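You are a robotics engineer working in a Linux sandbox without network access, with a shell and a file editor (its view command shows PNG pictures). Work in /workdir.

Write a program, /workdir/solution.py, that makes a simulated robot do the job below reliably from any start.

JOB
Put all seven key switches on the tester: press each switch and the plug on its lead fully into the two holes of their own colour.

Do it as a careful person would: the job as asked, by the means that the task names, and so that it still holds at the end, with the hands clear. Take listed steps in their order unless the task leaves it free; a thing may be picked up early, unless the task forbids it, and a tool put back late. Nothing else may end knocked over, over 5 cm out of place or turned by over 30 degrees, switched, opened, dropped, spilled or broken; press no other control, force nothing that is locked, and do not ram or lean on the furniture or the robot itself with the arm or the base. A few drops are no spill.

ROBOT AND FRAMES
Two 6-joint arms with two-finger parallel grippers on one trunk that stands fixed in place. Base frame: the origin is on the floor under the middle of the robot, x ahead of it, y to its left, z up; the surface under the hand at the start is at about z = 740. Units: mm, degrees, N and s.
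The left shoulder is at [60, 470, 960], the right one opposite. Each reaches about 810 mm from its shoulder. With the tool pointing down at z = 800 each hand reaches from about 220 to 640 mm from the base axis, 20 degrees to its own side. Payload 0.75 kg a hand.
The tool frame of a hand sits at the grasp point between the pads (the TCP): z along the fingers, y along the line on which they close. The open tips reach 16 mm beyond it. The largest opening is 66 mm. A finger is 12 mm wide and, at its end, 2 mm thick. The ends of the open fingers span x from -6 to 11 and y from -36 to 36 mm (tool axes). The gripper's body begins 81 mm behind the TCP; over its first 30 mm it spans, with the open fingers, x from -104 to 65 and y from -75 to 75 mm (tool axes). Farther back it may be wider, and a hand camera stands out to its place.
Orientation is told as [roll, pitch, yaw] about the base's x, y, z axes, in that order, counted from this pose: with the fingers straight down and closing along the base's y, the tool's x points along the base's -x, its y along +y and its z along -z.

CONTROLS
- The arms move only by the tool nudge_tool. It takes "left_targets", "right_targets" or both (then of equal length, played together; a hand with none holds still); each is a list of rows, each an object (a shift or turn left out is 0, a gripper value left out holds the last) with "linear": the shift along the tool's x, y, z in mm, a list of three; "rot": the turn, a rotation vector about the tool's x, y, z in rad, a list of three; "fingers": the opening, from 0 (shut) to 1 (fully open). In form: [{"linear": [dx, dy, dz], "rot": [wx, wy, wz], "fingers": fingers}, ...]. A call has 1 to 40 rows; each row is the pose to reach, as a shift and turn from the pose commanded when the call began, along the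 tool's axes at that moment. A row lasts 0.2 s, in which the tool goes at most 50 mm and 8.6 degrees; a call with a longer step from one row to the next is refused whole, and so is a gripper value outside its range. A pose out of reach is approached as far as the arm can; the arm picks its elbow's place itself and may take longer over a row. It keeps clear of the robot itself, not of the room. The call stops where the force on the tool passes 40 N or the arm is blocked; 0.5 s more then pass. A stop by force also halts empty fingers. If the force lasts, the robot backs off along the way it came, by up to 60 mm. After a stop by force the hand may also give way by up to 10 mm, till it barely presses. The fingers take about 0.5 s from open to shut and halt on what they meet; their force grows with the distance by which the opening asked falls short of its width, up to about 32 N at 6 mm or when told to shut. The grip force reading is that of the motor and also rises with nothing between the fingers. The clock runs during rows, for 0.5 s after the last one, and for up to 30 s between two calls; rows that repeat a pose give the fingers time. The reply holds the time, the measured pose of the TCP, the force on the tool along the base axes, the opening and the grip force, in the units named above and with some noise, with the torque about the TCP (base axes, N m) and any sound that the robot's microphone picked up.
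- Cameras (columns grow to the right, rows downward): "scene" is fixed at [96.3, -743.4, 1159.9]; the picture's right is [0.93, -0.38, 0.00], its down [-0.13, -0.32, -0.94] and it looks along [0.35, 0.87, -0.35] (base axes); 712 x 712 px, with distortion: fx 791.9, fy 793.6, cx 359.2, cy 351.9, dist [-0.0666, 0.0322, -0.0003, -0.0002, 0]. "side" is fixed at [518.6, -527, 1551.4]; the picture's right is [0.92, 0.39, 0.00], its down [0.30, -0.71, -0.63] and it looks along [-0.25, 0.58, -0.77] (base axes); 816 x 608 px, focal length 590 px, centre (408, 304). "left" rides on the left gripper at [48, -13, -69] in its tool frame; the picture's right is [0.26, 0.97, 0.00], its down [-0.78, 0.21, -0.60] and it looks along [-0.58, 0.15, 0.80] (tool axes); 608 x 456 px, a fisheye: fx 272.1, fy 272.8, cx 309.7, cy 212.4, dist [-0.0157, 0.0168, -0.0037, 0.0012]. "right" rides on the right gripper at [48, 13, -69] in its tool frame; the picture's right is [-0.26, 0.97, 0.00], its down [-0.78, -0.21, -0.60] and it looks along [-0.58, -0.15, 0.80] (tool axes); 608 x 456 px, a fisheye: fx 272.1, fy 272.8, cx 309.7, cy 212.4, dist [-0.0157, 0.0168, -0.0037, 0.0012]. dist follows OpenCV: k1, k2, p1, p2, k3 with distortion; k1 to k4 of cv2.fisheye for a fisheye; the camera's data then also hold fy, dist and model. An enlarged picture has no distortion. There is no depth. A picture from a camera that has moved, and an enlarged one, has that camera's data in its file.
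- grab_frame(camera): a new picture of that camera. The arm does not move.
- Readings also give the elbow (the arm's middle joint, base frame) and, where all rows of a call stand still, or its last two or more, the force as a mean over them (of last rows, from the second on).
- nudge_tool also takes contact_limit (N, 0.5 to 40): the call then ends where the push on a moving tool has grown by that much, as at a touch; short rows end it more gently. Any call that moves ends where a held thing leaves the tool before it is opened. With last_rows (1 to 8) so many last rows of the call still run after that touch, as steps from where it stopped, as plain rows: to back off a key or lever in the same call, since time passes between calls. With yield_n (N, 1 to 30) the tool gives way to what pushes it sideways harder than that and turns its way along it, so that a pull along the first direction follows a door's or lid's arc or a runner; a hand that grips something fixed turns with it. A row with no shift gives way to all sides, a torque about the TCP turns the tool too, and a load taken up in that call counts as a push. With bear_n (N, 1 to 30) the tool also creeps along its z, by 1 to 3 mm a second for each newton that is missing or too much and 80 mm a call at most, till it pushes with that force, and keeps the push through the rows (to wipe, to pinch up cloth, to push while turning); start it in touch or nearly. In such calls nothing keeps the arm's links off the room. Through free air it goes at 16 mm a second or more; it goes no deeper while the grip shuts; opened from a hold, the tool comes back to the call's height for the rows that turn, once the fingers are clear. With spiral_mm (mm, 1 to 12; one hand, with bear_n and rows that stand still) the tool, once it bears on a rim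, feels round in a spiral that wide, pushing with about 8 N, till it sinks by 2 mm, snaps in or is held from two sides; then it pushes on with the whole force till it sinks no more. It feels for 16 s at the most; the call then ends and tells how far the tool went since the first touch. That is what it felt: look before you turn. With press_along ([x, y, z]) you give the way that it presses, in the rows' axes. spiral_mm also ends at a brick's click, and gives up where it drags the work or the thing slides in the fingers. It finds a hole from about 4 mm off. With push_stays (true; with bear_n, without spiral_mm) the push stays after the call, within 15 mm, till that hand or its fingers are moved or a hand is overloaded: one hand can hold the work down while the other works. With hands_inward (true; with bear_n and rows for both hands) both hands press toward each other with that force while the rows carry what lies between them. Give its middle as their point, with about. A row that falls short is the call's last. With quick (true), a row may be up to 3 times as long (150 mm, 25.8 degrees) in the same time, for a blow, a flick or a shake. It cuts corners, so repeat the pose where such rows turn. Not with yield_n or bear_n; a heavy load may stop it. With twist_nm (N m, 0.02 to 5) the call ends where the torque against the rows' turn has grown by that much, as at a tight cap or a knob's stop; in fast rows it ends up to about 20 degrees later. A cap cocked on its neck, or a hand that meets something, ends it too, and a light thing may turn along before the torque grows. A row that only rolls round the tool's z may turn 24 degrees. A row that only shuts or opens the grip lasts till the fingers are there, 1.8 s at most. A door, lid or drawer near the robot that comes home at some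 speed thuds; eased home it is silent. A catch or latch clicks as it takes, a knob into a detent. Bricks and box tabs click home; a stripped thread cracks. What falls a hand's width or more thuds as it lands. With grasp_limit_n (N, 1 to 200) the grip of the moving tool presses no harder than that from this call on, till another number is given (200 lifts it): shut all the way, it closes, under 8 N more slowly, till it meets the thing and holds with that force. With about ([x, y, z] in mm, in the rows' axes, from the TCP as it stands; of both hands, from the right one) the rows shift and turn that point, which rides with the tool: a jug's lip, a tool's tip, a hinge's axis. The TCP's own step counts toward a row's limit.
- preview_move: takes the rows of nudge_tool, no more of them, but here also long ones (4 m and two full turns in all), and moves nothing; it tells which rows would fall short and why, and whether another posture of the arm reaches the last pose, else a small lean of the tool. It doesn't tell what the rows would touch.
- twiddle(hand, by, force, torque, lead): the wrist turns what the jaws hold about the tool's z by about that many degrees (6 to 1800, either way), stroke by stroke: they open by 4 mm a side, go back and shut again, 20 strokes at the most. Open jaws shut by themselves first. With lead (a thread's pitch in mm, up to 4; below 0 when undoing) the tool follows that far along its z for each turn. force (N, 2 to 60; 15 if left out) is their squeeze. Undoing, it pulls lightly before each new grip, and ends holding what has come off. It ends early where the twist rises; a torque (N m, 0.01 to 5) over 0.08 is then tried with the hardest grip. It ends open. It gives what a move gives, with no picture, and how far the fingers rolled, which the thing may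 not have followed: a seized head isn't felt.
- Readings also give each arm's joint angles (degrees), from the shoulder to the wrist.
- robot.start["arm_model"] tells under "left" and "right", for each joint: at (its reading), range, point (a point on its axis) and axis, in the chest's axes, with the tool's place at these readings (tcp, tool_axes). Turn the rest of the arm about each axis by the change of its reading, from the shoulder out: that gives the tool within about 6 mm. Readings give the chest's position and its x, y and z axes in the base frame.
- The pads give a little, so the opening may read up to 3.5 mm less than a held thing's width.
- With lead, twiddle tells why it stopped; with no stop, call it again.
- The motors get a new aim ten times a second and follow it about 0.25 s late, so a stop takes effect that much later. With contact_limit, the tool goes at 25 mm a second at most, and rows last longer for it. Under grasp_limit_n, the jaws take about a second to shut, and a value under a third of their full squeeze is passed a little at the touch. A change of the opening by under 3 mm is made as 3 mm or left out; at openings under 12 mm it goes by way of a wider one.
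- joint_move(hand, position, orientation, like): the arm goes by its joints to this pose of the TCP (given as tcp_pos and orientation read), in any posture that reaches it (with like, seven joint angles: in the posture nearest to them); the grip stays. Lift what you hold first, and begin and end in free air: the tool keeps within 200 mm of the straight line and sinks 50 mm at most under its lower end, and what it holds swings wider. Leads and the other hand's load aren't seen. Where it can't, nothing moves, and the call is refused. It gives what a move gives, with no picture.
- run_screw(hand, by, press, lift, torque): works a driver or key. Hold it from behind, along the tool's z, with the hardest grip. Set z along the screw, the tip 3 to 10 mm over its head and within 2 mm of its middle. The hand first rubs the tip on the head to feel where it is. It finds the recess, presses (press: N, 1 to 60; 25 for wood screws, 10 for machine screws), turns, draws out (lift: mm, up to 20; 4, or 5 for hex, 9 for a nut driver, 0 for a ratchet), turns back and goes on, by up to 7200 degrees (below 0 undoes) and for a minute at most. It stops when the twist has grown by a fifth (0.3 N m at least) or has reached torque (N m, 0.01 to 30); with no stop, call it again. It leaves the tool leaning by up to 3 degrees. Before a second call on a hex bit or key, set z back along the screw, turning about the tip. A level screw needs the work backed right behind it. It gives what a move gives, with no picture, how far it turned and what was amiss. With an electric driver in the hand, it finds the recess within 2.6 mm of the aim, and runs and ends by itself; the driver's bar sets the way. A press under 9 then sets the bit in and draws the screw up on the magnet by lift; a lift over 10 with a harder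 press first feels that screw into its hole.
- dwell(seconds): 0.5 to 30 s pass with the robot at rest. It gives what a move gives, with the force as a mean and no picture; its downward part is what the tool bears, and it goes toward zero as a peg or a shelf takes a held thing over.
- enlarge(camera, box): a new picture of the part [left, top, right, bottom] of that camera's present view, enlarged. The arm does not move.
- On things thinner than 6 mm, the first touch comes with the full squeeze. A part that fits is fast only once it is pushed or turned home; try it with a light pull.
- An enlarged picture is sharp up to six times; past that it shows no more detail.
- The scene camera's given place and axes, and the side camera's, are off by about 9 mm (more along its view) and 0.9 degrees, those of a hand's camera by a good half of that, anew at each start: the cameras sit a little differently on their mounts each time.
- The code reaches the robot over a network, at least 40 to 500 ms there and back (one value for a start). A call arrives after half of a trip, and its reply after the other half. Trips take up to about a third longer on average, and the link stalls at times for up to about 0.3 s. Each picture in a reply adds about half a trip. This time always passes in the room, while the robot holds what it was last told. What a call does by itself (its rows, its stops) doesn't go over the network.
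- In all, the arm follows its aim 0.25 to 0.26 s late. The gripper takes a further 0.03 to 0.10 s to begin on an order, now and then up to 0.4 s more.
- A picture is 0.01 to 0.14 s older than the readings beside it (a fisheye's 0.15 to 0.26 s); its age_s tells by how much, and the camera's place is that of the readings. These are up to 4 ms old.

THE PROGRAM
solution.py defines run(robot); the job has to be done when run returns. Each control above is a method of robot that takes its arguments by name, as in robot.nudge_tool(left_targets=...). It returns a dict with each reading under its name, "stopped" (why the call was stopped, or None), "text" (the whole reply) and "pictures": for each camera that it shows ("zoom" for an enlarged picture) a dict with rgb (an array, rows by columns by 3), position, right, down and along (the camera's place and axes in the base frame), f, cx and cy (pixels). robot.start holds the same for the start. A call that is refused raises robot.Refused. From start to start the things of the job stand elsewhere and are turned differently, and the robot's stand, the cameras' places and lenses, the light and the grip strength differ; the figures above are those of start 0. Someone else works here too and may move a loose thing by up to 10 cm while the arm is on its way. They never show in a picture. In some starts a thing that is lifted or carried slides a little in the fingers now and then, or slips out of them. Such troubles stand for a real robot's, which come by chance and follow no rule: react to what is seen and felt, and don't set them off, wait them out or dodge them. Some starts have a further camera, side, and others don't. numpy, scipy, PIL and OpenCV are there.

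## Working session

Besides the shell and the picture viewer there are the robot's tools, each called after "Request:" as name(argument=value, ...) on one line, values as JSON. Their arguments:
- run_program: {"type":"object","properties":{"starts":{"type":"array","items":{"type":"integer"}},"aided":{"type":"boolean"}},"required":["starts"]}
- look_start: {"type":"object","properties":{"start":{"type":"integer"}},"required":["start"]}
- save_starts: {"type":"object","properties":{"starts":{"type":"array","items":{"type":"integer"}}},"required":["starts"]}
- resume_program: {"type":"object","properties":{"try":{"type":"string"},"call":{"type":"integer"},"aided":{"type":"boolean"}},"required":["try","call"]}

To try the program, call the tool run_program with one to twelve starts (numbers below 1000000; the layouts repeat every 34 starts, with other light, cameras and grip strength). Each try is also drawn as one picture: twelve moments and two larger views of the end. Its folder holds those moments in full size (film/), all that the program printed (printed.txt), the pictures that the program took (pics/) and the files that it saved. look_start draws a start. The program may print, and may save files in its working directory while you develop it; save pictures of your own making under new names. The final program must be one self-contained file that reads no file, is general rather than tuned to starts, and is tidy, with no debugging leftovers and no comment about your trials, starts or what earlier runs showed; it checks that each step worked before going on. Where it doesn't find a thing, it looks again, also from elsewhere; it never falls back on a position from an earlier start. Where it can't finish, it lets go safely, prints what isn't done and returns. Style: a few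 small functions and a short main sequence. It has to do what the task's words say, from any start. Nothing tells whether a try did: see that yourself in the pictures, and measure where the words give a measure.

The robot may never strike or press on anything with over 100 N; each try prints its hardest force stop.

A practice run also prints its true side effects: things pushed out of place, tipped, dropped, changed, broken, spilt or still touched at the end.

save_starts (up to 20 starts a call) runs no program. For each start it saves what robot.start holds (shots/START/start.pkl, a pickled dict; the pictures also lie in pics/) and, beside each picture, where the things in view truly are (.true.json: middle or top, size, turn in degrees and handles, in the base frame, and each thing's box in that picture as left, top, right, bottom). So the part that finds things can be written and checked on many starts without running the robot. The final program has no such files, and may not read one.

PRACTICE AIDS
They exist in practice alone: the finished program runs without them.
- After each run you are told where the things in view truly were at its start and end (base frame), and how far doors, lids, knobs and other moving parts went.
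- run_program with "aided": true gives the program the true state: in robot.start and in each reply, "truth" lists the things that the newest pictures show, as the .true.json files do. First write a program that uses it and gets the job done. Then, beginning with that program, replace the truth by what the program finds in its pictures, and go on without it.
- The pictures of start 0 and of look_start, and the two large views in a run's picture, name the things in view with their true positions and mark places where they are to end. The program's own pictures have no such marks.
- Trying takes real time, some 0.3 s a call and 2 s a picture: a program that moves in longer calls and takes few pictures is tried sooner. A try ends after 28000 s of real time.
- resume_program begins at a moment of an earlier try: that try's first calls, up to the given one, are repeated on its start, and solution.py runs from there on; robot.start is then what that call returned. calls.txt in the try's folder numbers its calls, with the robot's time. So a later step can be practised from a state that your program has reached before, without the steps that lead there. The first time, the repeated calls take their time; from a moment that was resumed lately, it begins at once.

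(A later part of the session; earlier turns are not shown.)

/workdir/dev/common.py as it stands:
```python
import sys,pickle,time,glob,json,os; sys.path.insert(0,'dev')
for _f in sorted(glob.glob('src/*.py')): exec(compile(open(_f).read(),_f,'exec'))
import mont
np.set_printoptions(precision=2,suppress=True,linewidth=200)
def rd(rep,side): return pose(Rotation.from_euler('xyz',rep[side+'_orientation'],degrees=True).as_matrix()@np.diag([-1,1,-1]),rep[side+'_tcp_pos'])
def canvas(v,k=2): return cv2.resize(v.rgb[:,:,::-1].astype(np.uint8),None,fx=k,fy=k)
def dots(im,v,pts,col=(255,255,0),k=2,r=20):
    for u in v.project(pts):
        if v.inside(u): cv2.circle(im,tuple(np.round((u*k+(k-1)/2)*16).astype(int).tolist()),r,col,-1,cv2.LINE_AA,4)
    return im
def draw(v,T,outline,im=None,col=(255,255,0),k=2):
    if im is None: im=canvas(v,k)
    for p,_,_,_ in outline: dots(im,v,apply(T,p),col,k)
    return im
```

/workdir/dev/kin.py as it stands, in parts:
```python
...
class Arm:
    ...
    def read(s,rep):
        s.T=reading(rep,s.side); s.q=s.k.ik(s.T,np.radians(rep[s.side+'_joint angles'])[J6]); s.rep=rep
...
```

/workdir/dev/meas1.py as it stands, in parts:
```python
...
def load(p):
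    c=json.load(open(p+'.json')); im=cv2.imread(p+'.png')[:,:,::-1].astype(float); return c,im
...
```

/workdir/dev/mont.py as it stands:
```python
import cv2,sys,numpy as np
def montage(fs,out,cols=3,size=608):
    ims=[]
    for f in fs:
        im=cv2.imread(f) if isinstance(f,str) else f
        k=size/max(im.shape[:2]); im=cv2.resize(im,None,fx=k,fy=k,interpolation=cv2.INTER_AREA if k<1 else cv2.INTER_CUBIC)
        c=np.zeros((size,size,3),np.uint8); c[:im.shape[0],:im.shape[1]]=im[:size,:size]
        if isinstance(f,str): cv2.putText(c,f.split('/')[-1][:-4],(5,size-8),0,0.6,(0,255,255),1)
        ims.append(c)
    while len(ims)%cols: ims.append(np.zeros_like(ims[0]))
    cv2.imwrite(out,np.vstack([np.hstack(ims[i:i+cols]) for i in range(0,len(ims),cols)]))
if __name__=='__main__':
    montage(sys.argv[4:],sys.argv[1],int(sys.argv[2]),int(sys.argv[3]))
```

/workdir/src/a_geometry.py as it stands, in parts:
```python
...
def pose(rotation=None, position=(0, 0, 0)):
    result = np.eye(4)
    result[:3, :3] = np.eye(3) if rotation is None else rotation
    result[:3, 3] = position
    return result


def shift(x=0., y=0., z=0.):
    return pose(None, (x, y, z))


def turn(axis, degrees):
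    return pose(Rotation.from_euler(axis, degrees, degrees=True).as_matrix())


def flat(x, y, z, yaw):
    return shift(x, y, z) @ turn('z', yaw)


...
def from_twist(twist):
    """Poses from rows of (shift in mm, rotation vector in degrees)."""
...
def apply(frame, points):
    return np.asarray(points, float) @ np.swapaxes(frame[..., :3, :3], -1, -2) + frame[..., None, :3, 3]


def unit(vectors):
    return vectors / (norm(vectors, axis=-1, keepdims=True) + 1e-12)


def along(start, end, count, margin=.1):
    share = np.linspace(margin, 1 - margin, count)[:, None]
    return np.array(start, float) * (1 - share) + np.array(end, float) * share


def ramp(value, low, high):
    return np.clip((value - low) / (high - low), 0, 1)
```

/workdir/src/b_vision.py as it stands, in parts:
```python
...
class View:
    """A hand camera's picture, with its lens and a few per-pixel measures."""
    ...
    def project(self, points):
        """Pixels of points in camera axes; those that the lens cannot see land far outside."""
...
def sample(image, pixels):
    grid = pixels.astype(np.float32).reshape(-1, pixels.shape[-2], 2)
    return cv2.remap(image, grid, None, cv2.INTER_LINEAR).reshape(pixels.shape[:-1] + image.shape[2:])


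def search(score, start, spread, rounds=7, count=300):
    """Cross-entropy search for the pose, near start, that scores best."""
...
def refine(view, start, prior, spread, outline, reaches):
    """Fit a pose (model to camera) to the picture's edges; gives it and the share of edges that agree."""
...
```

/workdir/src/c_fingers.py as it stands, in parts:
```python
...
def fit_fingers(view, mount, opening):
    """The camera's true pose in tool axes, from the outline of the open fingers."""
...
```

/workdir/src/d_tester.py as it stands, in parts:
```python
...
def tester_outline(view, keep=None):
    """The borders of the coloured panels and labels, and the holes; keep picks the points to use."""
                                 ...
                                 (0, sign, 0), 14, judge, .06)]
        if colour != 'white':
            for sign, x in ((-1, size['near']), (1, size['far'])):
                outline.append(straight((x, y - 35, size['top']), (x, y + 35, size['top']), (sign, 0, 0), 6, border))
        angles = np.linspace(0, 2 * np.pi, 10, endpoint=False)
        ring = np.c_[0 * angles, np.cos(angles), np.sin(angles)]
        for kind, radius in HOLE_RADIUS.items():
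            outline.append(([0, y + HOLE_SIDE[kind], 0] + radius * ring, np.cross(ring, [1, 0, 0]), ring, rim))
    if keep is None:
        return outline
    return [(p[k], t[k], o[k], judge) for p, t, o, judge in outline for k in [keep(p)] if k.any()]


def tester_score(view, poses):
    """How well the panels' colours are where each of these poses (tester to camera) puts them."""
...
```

View /workdir/tmp/a.png

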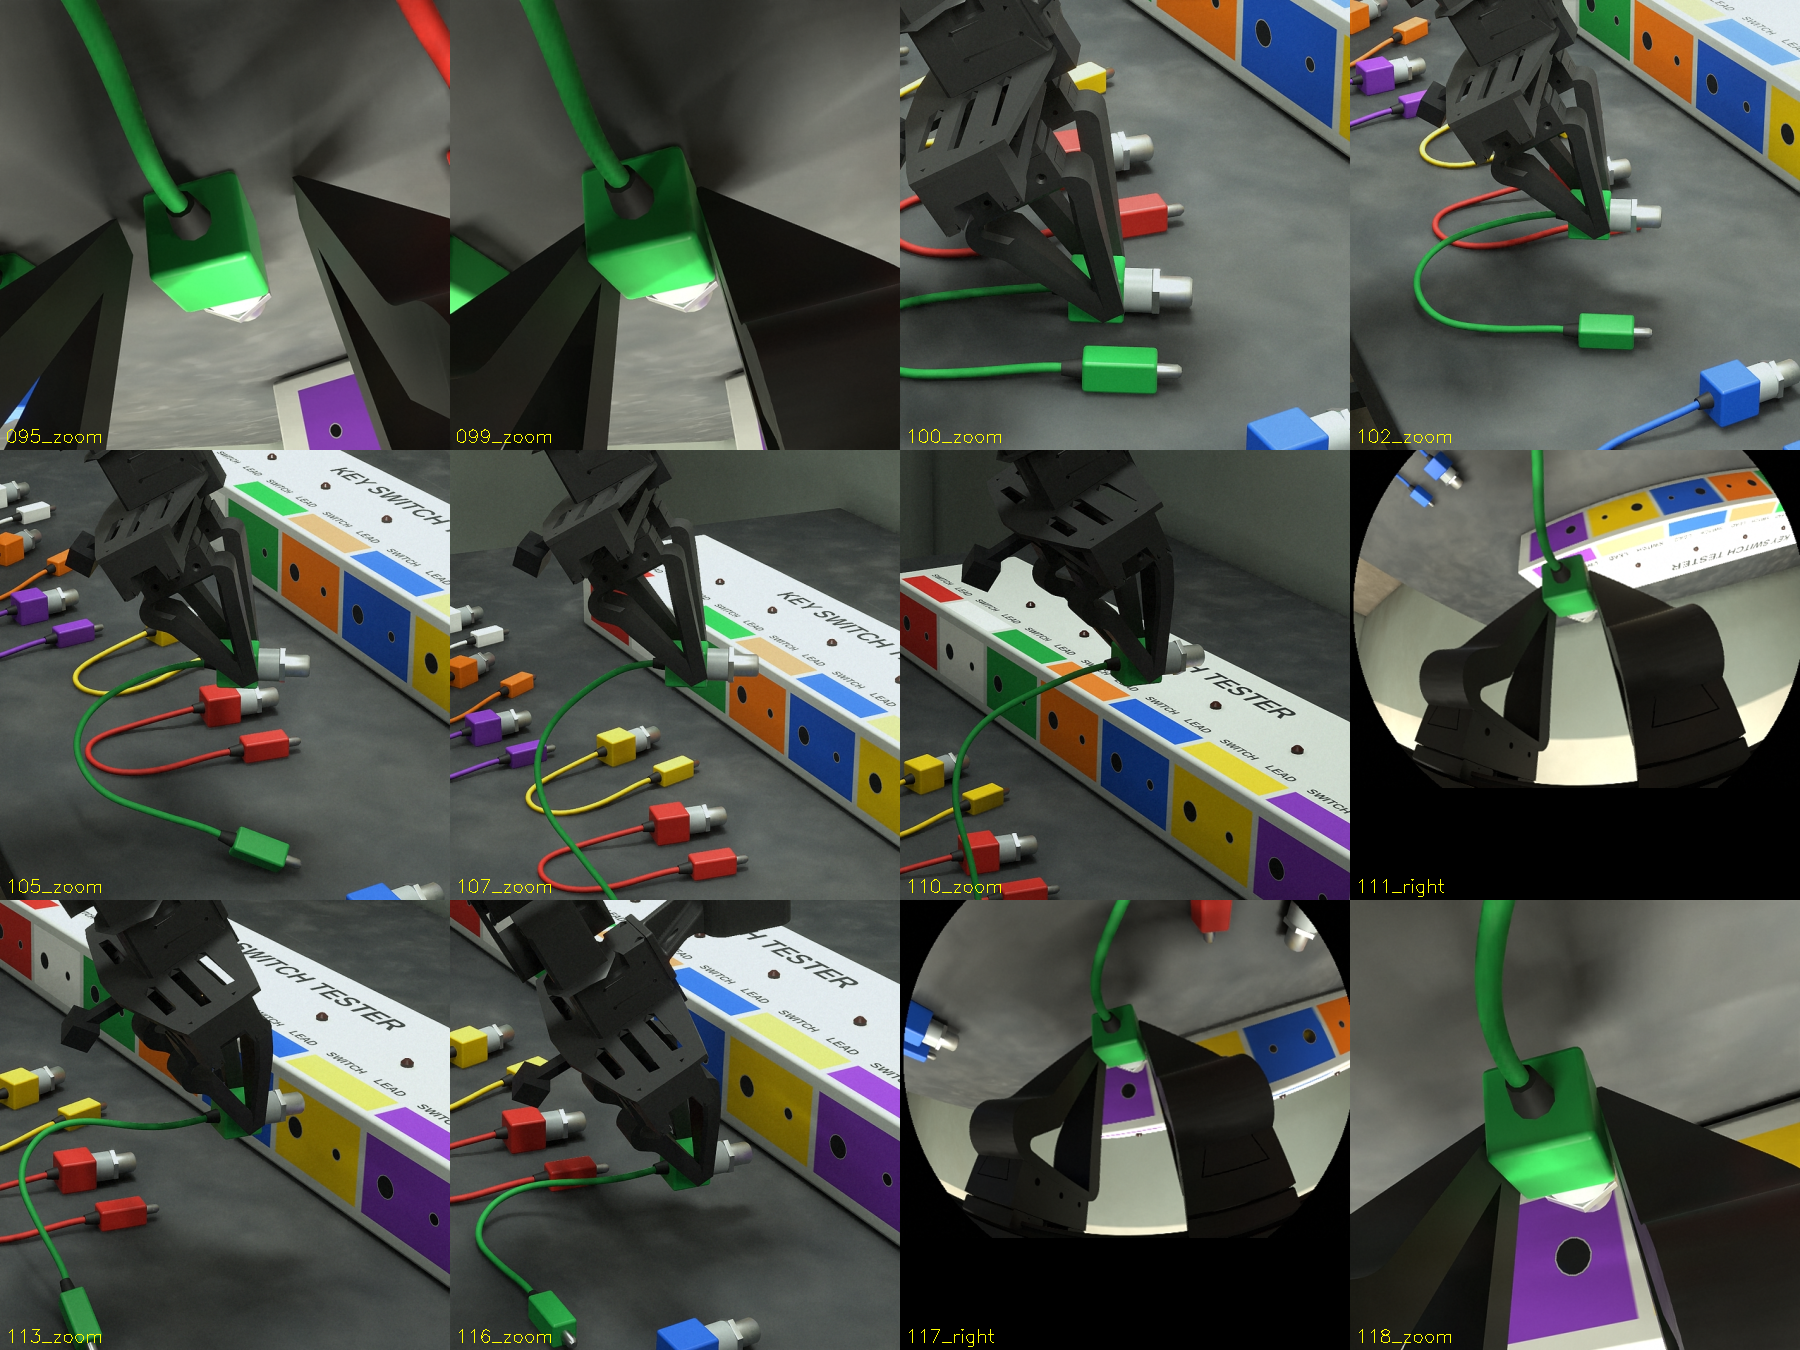

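```bash
cd /workdir; cat > src/e_parts.py <<'E'


# ---------------------------------------------------------------- switches and plugs
# A part's frame lies in the middle of its coloured body, with x toward its tip.

class Shape:
    """A rounded box with round pieces (from x, radius, to x, radius, look) on its axis."""

    def __init__(self, half, bevel, rounds):
        self.half, self.bevel, self.rounds = np.array(half), bevel, rounds
        self.seat, self.tip = rounds[-1][0], rounds[-1][2]

    def contains(self, points, margin=0.):
        inside = norm(np.maximum(np.abs(points) - self.half + self.bevel, 0), axis=-1) < self.bevel + margin
        x, radius = points[..., 0], np.hypot(points[..., 1], points[..., 2])
        for x0, r0, x1, r1, _ in self.rounds:
            inside |= (x > x0 - margin) & (x < x1 + margin) & (radius < np.interp(x, (x0, x1), (r0, r1)) + margin)
        return inside

    def hides(self, points, eye, margin=0.):
        return self.contains(points[:, None] + np.arange(1, 50)[:, None] * unit(eye - points)[:, None], margin).any(1)

    def box_rims(self, eye):
        core, axes = self.half - self.bevel, np.eye(3)
        for i, j, k in ((0, 1, 2), (1, 2, 0), (2, 0, 1)):
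            for a, b in ((-1, -1), (-1, 1), (1, -1), (1, 1)):
                if (a * eye[j] > self.half[j]) != (b * eye[k] > self.half[k]):
                    diagonal = a * axes[j] + b * axes[k]
                    outward = unit(np.cross(axes[i], eye - diagonal * core))
                    outward *= np.sign(outward @ diagonal)
                    middle = diagonal * core + self.bevel * outward
                    points = along(middle - axes[i] * core, middle + axes[i] * core, int(core[i]) + 2, .06)
                    yield points, 0 * points + axes[i], 0 * points + outward, 'body'

    def round_rims(self, eye):
        toward, distance = np.arctan2(eye[2], eye[1]), np.hypot(eye[1], eye[2])
        for x0, r0, x1, r1, look in self.rounds:
            graze = np.arccos(np.clip((r0 + (r1 - r0) * (eye[0] - x0) / (x1 - x0)) / distance, -1, 1))
            for angle in (toward - graze, toward + graze):
                outward = np.array([0, np.cos(angle), np.sin(angle)])
                points = along([x0, 0, 0] + r0 * outward, [x1, 0, 0] + r1 * outward, int(x1 - x0) // 2 + 1, .15)
                yield points, 0 * points + unit(points[-1] - points[0]), 0 * points + outward, look
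            if look == 'relief' and eye[0] < x1 or look == 'metal':
                facing = look == 'metal' and eye[0] > x1
                angles = toward + (np.pi + (np.pi - graze) * np.linspace(-.6, .6, 7) if facing
                                   else graze * np.linspace(-.6, .6, 7))
                ring = np.c_[0 * angles, np.cos(angles), np.sin(angles)]
                yield ([x1, 0, 0] + (r1 - (look == 'metal') * .6) * ring, np.cross(ring, [1, 0, 0]),
                       0 * ring + [1, 0, 0], look)

    def rims(self, eye):
        """The visible silhouettes of the pieces: points, tangents, outward directions and look."""
        for points, tangents, outward, look in (*self.box_rims(eye), *self.round_rims(eye)):
            seen = ~self.hides(points + .5 * outward, eye)
            if seen.any():
                yield points[seen], tangents[seen], outward[seen], look


SHAPES = {'switch': Shape((10, 10, 10), 1.2, [(-18, 2.3, -10, 3.8, 'relief'), (10, 8, 21, 8, 'collar'),
                                             (21, 8.4, 25, 8.4, 'collar'), (25, 6, 38, 6, 'metal')]),
          'plug': Shape((14, 6.5, 6.5), 1.2, [(-22, 2.3, -14, 3.8, 'relief'), (14, 2.75, 24, 2.75, 'metal')])}


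def part_outline(view, frame, colour, kind, keep=None):
    """The edges that a part shows at that pose (part to camera); keep picks the points to use."""
    tint = view.tint(colour)

    def brighter(inner, outer):
        return np.log((sample(view.value, inner) + 10) / (sample(view.value, outer) + 10))

    def body(inner, outer):
        if colour == 'white':
            return sample(view.grey, inner) * ramp(np.abs(brighter(inner, outer)), .05, .4)
        other = np.maximum(1 - sample(tint, outer), .6 * ramp(np.abs(brighter(inner, outer)), .1, .5))
        return np.maximum(sample(tint, inner), ramp(sample(view.value, inner), 225, 250)) * other

    judges = {'body': body,
              'relief': lambda inner, outer: .7 * ramp(-brighter(inner, outer), .1, .6) * (1 - sample(tint, inner)),
              'collar': lambda inner, outer: .6 * ramp(brighter(inner, outer), .05, .5) * sample(view.grey, inner),
              'metal': lambda inner, outer: .4 * ramp(np.abs(brighter(inner, outer)), .05, .5)}
    outline = [(p, t, o, judges[look]) for p, t, o, look in SHAPES[kind].rims(inv(frame)[:3, 3])]
    return outline if keep is None else restricted(outline, keep)
E
python3 - <<'E'
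import re
s=open('/workdir/src/d_tester.py').read()
s=s.replace('''    if keep is None:
        return outline
    return [(p[k], t[k], o[k], judge) for p, t, o, judge in outline for k in [keep(p)] if k.any()]
''','''    return outline if keep is None else restricted(outline, keep)
''')
open('/workdir/src/d_tester.py','w').write(s)
s=open('/workdir/src/b_vision.py').read()
s+='''

def restricted(outline, keep):
    """The outline with only those points that keep accepts."""
    kept = np.split(keep(np.vstack([edge[0] for edge in outline])), np.cumsum([len(edge[0]) for edge in outline]))
    return [(p[k], t[k], o[k], judge) for (p, t, o, judge), k in zip(outline, kept) if k.any()]
'''
open('/workdir/src/b_vision.py','w').write(s)
E
cat runs/006_start0/pics/100_zoom.json; cat runs/006_start0/pics/099_zoom.json; python3 dev/mont.py tmp/a.png 3 600 runs/004_start0/pics/0{03,07,10}_zoom.png runs/005_start0/pics/0{14,15,16}_zoom.png  runs/004_start0/pics/0{14,15,16}_zoom.png 2>&1 | tail -1; ls runs/004_start0/pics runs/005_start0/pics | grep -v json
```

```text
{"position": [96.3, -743.4, 1159.9], "right": [0.9267, -0.3759, 0.0], "down": [-0.1302, -0.3211, -0.9381], "along": [0.3526, 0.8693, -0.3465], "f": 3060.0, "cx": 245.7, "cy": -185.8, "age_s": 0.138}{"position": [317.2, -75.6, 796.7], "right": [0.6354, 0.7619, 0.1257], "down": [0.24, -0.3495, 0.9057], "along": [0.734, -0.5453, -0.4049], "f": 646.1, "cx": 302.9, "cy": 371.9, "age_s": 0.189}AttributeError: 'NoneType' object has no attribute 'shape'
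runs/004_start0/pics:
000_left.png
000_right.png
000_scene.png
000_side.png
002_right.png
003_zoom.png
005_right.png
007_zoom.png
009_right.png
010_zoom.png
014_zoom.png
015_zoom.png
016_zoom.png

runs/005_start0/pics:
000_left.png
000_right.png
000_scene.png
000_side.png
002_right.png
003_zoom.png
006_right.png
007_zoom.png
008_zoom.png
085_right.png
092_right.png
093_zoom.png
094_zoom.png
```

```bash
cd /workdir; python3 - <<'E'
exec(open('dev/common.py').read())
ims=[]
for s in (1,2,3,5,6,7,9,10,11,12,13,14):
    st=pickle.load(open(f'shots/{s}/start.pkl','rb'))
    ims.append(st['pictures']['left']['rgb'][:340,:,::-1].copy())
im=np.vstack([np.hstack(ims[i:i+3]) for i in range(0,12,3)])
cv2.imwrite('tmp/a.png',im)
E
```

```text
(no output)
```

View /workdir/tmp/a.png

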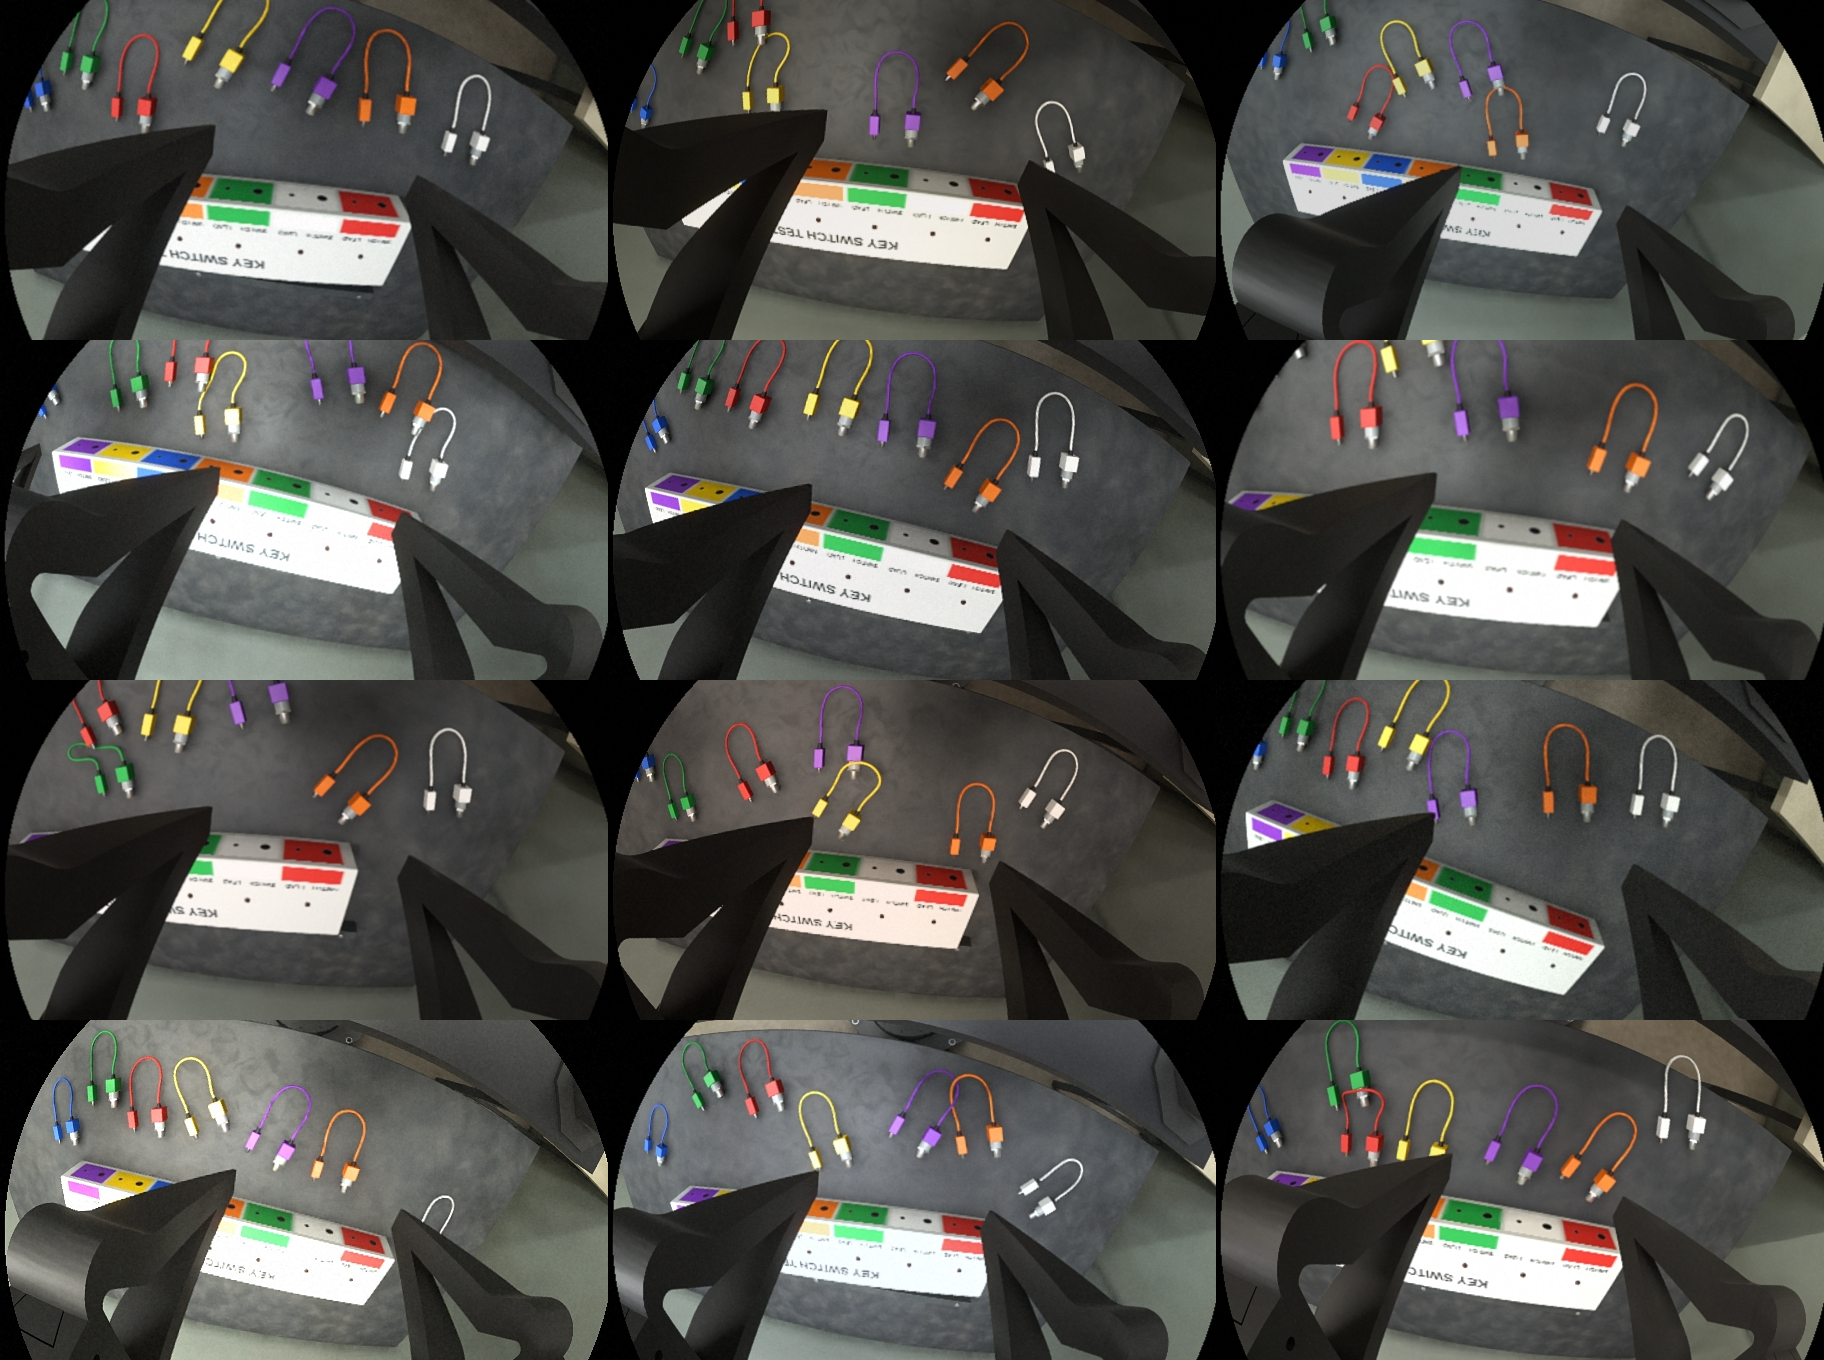

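```bash
cd /workdir; cat >> src/e_parts.py <<'E'


def part_score(view, poses, colour, kind):
    """How well a part would fill its colour's patch at each of these poses (part to camera)."""
    shape, tint, axes = SHAPES[kind], view.tint(colour), np.eye(3)
    eyes, total, length = inv(poses)[:, :3, 3], 0, 1e-6

    def seen(image, points):
        return sample(image, view.project(apply(poses, points))).mean(1)

    for i, j, k in ((0, 1, 2), (1, 2, 0), (2, 0, 1)):
        for a, b in ((-1, -1), (-1, 1), (1, -1), (1, 1)):
            rim = shape.half[i] * ((a * eyes[:, j] > shape.half[j]) != (b * eyes[:, k] > shape.half[k]))
            if rim.any():
                diagonal = a * axes[j] + b * axes[k]
                points = (diagonal + np.array([[-.7], [0], [.7]]) * axes[i]) * shape.half
                total = total + rim * (seen(tint, points - 2.2 * diagonal) - seen(tint, points + 1.8 * diagonal))
                length = length + rim
    rear, front = -shape.half[0], shape.half[0]
    behind, ahead = [(rear - d, 0, 0) for d in (3, 5, 7)], [(front + d, 0, 0) for d in (4, 6, 8)]
    lead = np.max([seen(tint, [(rear - d, y, -1.) for d in (11, 15)]) for y in (-1.5, 1.5)], 0)
    contrast = np.log((seen(view.value * view.grey, ahead) + 30) / (seen(view.value * view.grey, behind) + 30))
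    return total / length + .15 * lead + .12 * np.clip(contrast, -1, 1) - .1 * seen(tint, [(shape.tip + 3, 0, 0)])


def lying_parts(view, camera, colour, allowed):
    """Rough poses of this colour's parts on the table, best first: (score, kind, pose)."""
    xs, ys = np.meshgrid(np.arange(180., 700, 2), np.arange(-650., 650, 2))
    ground = np.dstack([xs, ys, 0 * xs + TABLE + 9])
    patch = cv2.blur(sample(view.tint(colour), view.project(apply(inv(camera), ground))) * allowed(ground), (6, 6))
    found, eye = [], inv(camera)
    grid = from_twist([(x, y, 0, 0, 0, a) for x in (-5, 0, 5) for y in (-5, 0, 5) for a in range(0, 360, 15)])
    patch = cv2.GaussianBlur(patch, (0, 0), 1.5)
    for _ in range(8 if colour == 'white' else 4):
        spot = ground.reshape(-1, 3)[patch.argmax()]
        if patch.max() < .35:
            break
        patch[norm(ground - spot, axis=-1) < 16] = 0
        fits = []
        for kind, shape in SHAPES.items():
            def score(poses):
                return part_score(view, eye @ poses, colour, kind)

            poses = shift(*spot[:2], TABLE + shape.half[2]) @ grid
            best = poses[score(poses).argmax()]
            best, rating = max((search(score, best @ turn('z', flip), (3, 3, 0, 0, 0, 10), 3, 100) for flip in (0, 180)),
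                               key=lambda fit: fit[1])
            fits.append((rating, kind, best))
        found.append(max(fits, key=lambda fit: fit[0]))
    return sorted(found, key=lambda fit: -fit[0])
E
cat > dev/t_parts.py <<'E'
exec(open('dev/common.py').read())
ims=[]
for s in map(int,sys.argv[1:]):
  start=pickle.load(open(f'shots/{s}/start.pkl','rb'))
  for side in ('left','right'):
    v=View(start['pictures'][side]);nom=inv(rd(start,side))@v.given
    mount,_=fit_fingers(v,nom,66); tool=rd(start,side); cam=tool@mount
    G=np.array([flat(x,y,775,a) for x in np.arange(360,640,8) for y in np.arange(-220,220,10) for a in np.arange(-15,16,3)])
    W=G[np.argmax(tester_score(v,inv(cam)@G))]
    piv=pose(None,inv(W)[:3]@tool[:,3])
    T,sc=search(lambda p:tester_score(v,p@inv(piv)),inv(cam)@W@piv,(12,12,12,3,3,3),10);T=T@inv(piv)
    ol=tester_outline(v);T,a=refine(v,T,T,(20,20,20,5,5,5),lambda _:ol,(5,3,3))
    cam=W@inv(T); im=draw(v,T,ol)
    def allowed(p):
        q=apply(inv(W),p); return ~((q[...,0]>-3)&(q[...,0]<260)&(abs(q[...,1])<315))
    t=time.time();txt=''
    for c in STATIONS:
        L=lying_parts(v,cam,c,allowed)
        txt+=' '+c+':'+','.join('%s%.2f'%(k[0],r) for r,k,P in L if r>.3)
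        for kind in SHAPES:
            for r,k,P in L:
                if k==kind and r>.45:
                    F=inv(cam)@P
                    F,a=refine(v,F,F,(4,4,.5,1,1,10),lambda f:part_outline(v,f,c,k),(3,2))
                    draw(v,F,part_outline(v,F,c,k),im,(255,0,255) if k=='plug' else (255,255,0)); break
    print(s,side,'%.2f %.1fs'%(sc,time.time()-t),txt)
    ims.append(im[:600])
cv2.imwrite('tmp/a.png',np.vstack([np.hstack(ims[i:i+2]) for i in range(0,len(ims),2)]))
E
python3 dev/t_parts.py 5 11 12
```

```text
5 left 2.46 0.9s  red:p1.25,s1.00,p0.69,p0.53 white:s1.00,s0.53,s0.53,s0.53,p0.52,s0.52,s0.33,s0.31 green:p1.22,s1.18,p0.77,p0.57 orange:p1.08,s1.01,p0.69,p0.62 blue:p0.33 yellow:p0.66,p0.65,p0.55,p0.55 purple:p1.19,s1.15,p0.92,s0.71
5 right 2.30 0.9s  red:p1.16,s1.13,p0.90,p0.80 white:s0.64,s0.59,s0.51,s0.40,s0.37,s0.34,s0.34,s0.33 green:p1.22,s1.20,p0.85,p0.61 orange:p0.45 blue:p1.26,s1.09,s0.89,p0.57 yellow:s1.06,s1.05,p0.66,p0.66 purple:p1.24,p0.91,s0.85,p0.78
11 left 1.92 0.9s  red:s1.26,p1.25,p0.89,p0.61 white:s1.09,p0.73,p0.66,s0.65,s0.62,s0.57,s0.53,s0.37 green:s1.26,p1.21,s1.01,s0.92 orange:p1.17,s1.13,p0.76,p0.64 blue:p0.69,p0.55 yellow:p1.26,s1.21,p0.70,p0.68 purple:s1.27,p0.96,p0.93,p0.57
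11 right 1.55 0.9s  red:s1.09,s0.87,s0.83,s0.71 white:s0.62,s0.61,p0.58,s0.55,s0.52,s0.42,p0.39,p0.39 green:s1.27,p1.26,s0.70,p0.67 orange:s0.96,s0.73,p0.72,p0.60 blue:s1.26,p1.22,s0.95,p0.78 yellow:p1.25,s1.22,p0.68,p0.67 purple:s1.19,p1.17,s0.91,p0.72
12 left 2.00 0.9s  red:p1.24,s1.16,s1.14,p1.01 white:s0.50,s0.47,s0.45,s0.42,s0.37,s0.35,s0.33,s0.32 green:p1.23,s1.23,s0.92,s0.81 orange:s1.04,s1.03,p0.72,p0.66 blue:s1.25,p1.22,s1.05,s0.79 yellow:p0.71,p0.69,p0.44,p0.43 purple:p1.01,s0.98,p0.93,p0.83
12 right 2.59 0.9s  red:s1.24,p0.82,s0.58,s0.58 white:p0.99,p0.62,p0.61,s0.60,s0.41,s0.39,s0.36,p0.34 green:p1.25,s1.22,p0.79,p0.75 orange:p1.12,s1.01,s0.93,p0.59 blue:s1.25,p1.25,s0.74,p0.61 yellow:s1.19,p1.17,s1.13,p0.68 purple:p1.23,s1.22,s1.01,p0.55
```

View /workdir/tmp/a.png

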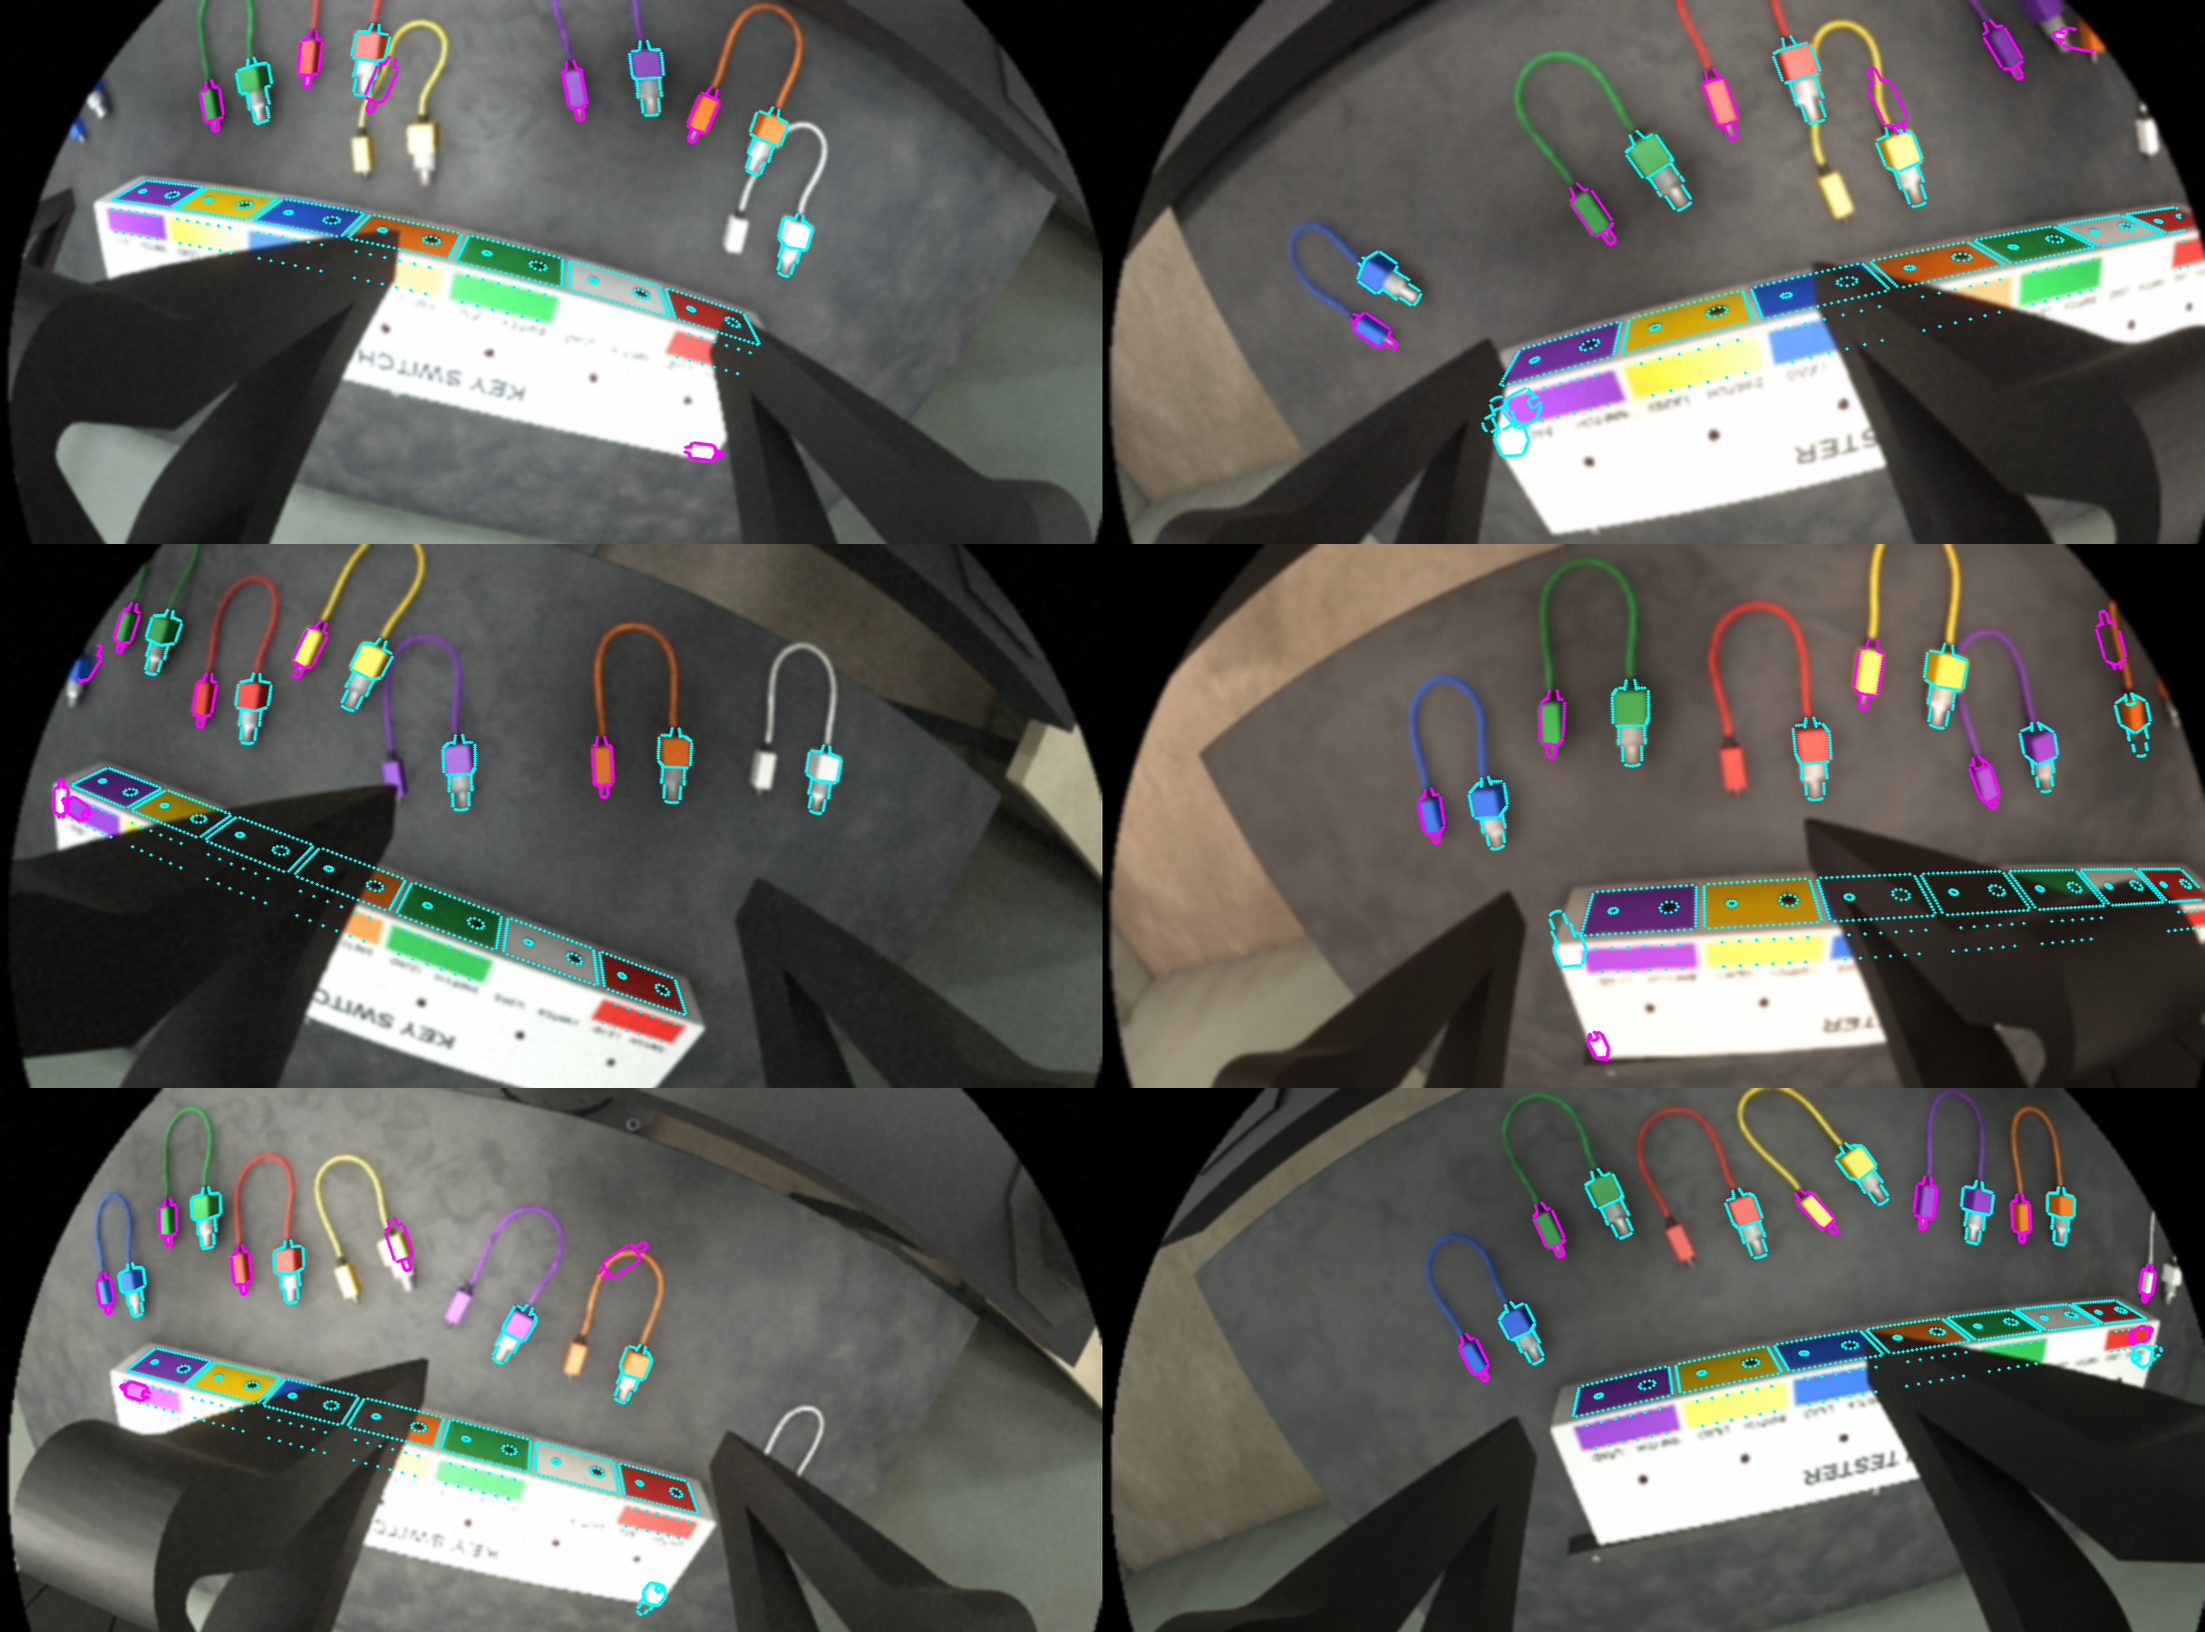

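```bash
cd /workdir; cat > solution.py <<'E'
import pickle
def run(robot):
    out={}
    for side in ('left','right'):
        for box in ([40,0,300,195],[190,0,450,195],[340,0,600,195],[200,0,400,120],[260,40,360,115]):
            out[side,tuple(box)]=robot.enlarge(camera=side,box=box)['pictures']['zoom']
        out[side,None]=robot.grab_frame(camera=side)['pictures'][side]
    pickle.dump(out,open('z.pkl','wb'))
E
```

```text
(no output)
```

Request:
run_program(starts=[12,5])

```text
start 12: the program ran to its end; ended at 3 s after 12 calls; force stops 0; side effects: none; picture: runs/010_start12/film.png
truly, at the start (base frame, mm): red switch lead middle [300.0, -199.0, 744.0]; red key switch middle [364.0, -162.0, 750.0], turned -81.0 degrees; red test plug middle [369.0, -216.0, 746.0], turned -80.0 degrees; white switch lead middle [410.0, 353.0, 744.0]; white key switch middle [478.0, 376.0, 750.0], turned -93.0 degrees; white test plug middle [477.0, 324.0, 746.0], turned -93.0 degrees; green switch lead middle [259.0, -290.0, 744.0]; green key switch middle [322.0, -256.0, 750.0], turned -84.0 degrees; green test plug middle [329.0, -308.0, 746.0], turned -84.0 degrees; orange switch lead middle [325.0, 127.0, 744.0]; orange key switch middle [391.0, 154.0, 750.0], turned -90.0 degrees; orange test plug middle [393.0, 102.0, 746.0], turned -90.0 degrees; blue switch lead middle [338.0, -392.0, 744.0]; blue key switch middle [400.0, -357.0, 750.0], turned -83.0 degrees; blue test plug middle [408.0, -408.0, 746.0], turned -83.0 degrees; yellow switch lead middle [296.0, -118.0, 744.0]
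truly, at the end (base frame, mm): red switch lead middle [300.0, -199.0, 744.0]; red key switch middle [364.0, -162.0, 750.0], turned -81.0 degrees; red test plug middle [369.0, -216.0, 746.0], turned -80.0 degrees; white switch lead middle [410.0, 353.0, 744.0]; white key switch middle [478.0, 376.0, 750.0], turned -93.0 degrees; white test plug middle [477.0, 324.0, 746.0], turned -93.0 degrees; green switch lead middle [259.0, -290.0, 744.0]; green key switch middle [322.0, -256.0, 750.0], turned -84.0 degrees; green test plug middle [329.0, -308.0, 746.0], turned -84.0 degrees; orange switch lead middle [325.0, 127.0, 744.0]; orange key switch middle [391.0, 154.0, 750.0], turned -90.0 degrees; orange test plug middle [393.0, 102.0, 746.0], turned -90.0 degrees; blue switch lead middle [338.0, -392.0, 744.0]; blue key switch middle [400.0, -357.0, 750.0], turned -83.0 degrees; blue test plug middle [408.0, -408.0, 746.0], turned -83.0 degrees; yellow switch lead middle [296.0, -118.0, 744.0]

start 5: the program ran to its end; ended at 6 s after 12 calls; force stops 0; side effects: none; picture: runs/010_start5/film.png
truly, at the start (base frame, mm): red switch lead middle [236.0, -21.0, 744.0]; red key switch middle [301.0, 9.0, 750.0], turned -88.0 degrees; red test plug middle [305.0, -43.0, 746.0], turned -88.0 degrees; white switch lead middle [295.0, 341.0, 744.0]; white key switch middle [355.0, 371.0, 750.0], turned -79.0 degrees; white test plug middle [367.0, 321.0, 746.0], turned -79.0 degrees; green switch lead middle [277.0, -133.0, 744.0]; green key switch middle [334.0, -89.0, 750.0], turned -75.0 degrees; green test plug middle [349.0, -139.0, 746.0], turned -75.0 degrees; orange switch lead middle [217.0, 284.0, 744.0]; orange key switch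 middle [284.0, 309.0, 750.0], turned -92.0 degrees; orange test plug middle [284.0, 257.0, 746.0], turned -92.0 degrees; blue switch lead middle [301.0, -361.0, 744.0]; blue key switch middle [338.0, -300.0, 750.0], turned -53.0 degrees; blue test plug middle [370.0, -341.0, 746.0], turned -53.0 degrees; yellow switch lead middle [307.0, 37.0, 744.0]
truly, at the end (base frame, mm): red switch lead middle [236.0, -21.0, 744.0]; red key switch middle [301.0, 9.0, 750.0], turned -88.0 degrees; red test plug middle [305.0, -43.0, 746.0], turned -88.0 degrees; white switch lead middle [295.0, 341.0, 744.0]; white key switch middle [355.0, 371.0, 750.0], turned -79.0 degrees; white test plug middle [367.0, 321.0, 746.0], turned -79.0 degrees; green switch lead middle [277.0, -133.0, 744.0]; green key switch middle [334.0, -89.0, 750.0], turned -75.0 degrees; green test plug middle [349.0, -139.0, 746.0], turned -75.0 degrees; orange switch lead middle [217.0, 284.0, 744.0]; orange key switch middle [284.0, 309.0, 750.0], turned -92.0 degrees; orange test plug middle [284.0, 257.0, 746.0], turned -92.0 degrees; blue switch lead middle [301.0, -361.0, 744.0]; blue key switch middle [338.0, -300.0, 750.0], turned -53.0 degrees; blue test plug middle [370.0, -341.0, 746.0], turned -53.0 degrees; yellow switch lead middle [307.0, 37.0, 744.0]
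```

```bash
cd /workdir; python3 - <<'E'
exec(open('dev/common.py').read())
z=pickle.load(open('runs/010_start12/z.pkl','rb'));z2=pickle.load(open('runs/010_start5/z.pkl','rb'))
ims=[]
for Z in (z,z2):
  for k,p in Z.items():
    if k[0]=='left': print(k,p['rgb'].shape,p['f'],p['cx'],p['cy'],np.median(p['rgb']),p['rgb'].mean()); ims.append(cv2.resize(p['rgb'][:,:,::-1],(608,456)))
cv2.imwrite('tmp/a.png',np.vstack([np.hstack(ims[i:i+3]) for i in range(0,12,3)]))
E
```

```text
('left', (40, 0, 300, 195)) (608, 608, 3) 288.3 618.2 618.2 89.0 89.08883472558864
('left', (190, 0, 450, 195)) (608, 608, 3) 445.1 274.0 570.0 82.0 86.36485475098107
('left', (340, 0, 600, 195)) (608, 608, 3) 292.3 -18.9 626.6 73.0 72.20059838123268
('left', (200, 0, 400, 120)) (608, 608, 3) 607.1 337.3 737.0 94.0 93.69015917157202
('left', (260, 40, 360, 115)) (608, 608, 3) 1400.4 302.1 1088.1 93.0 95.92491830418975
('left', None) (456, 608, 3) 272.1 309.7 212.4 90.0 92.34041964835333
('left', (40, 0, 300, 195)) (608, 608, 3) 288.3 618.2 618.2 101.0 97.29490113544553
('left', (190, 0, 450, 195)) (608, 608, 3) 445.1 274.0 570.0 80.0 93.30084527210296
('left', (340, 0, 600, 195)) (608, 608, 3) 292.3 -18.9 626.6 68.0 69.27722201783241
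('left', (200, 0, 400, 120)) (608, 608, 3) 607.1 337.3 737.0 103.0 104.21705747201062
('left', (260, 40, 360, 115)) (608, 608, 3) 1400.4 302.1 1088.1 115.0 116.9121048664012
('left', None) (456, 608, 3) 272.1 309.7 212.4 94.0 97.48440024815328
```

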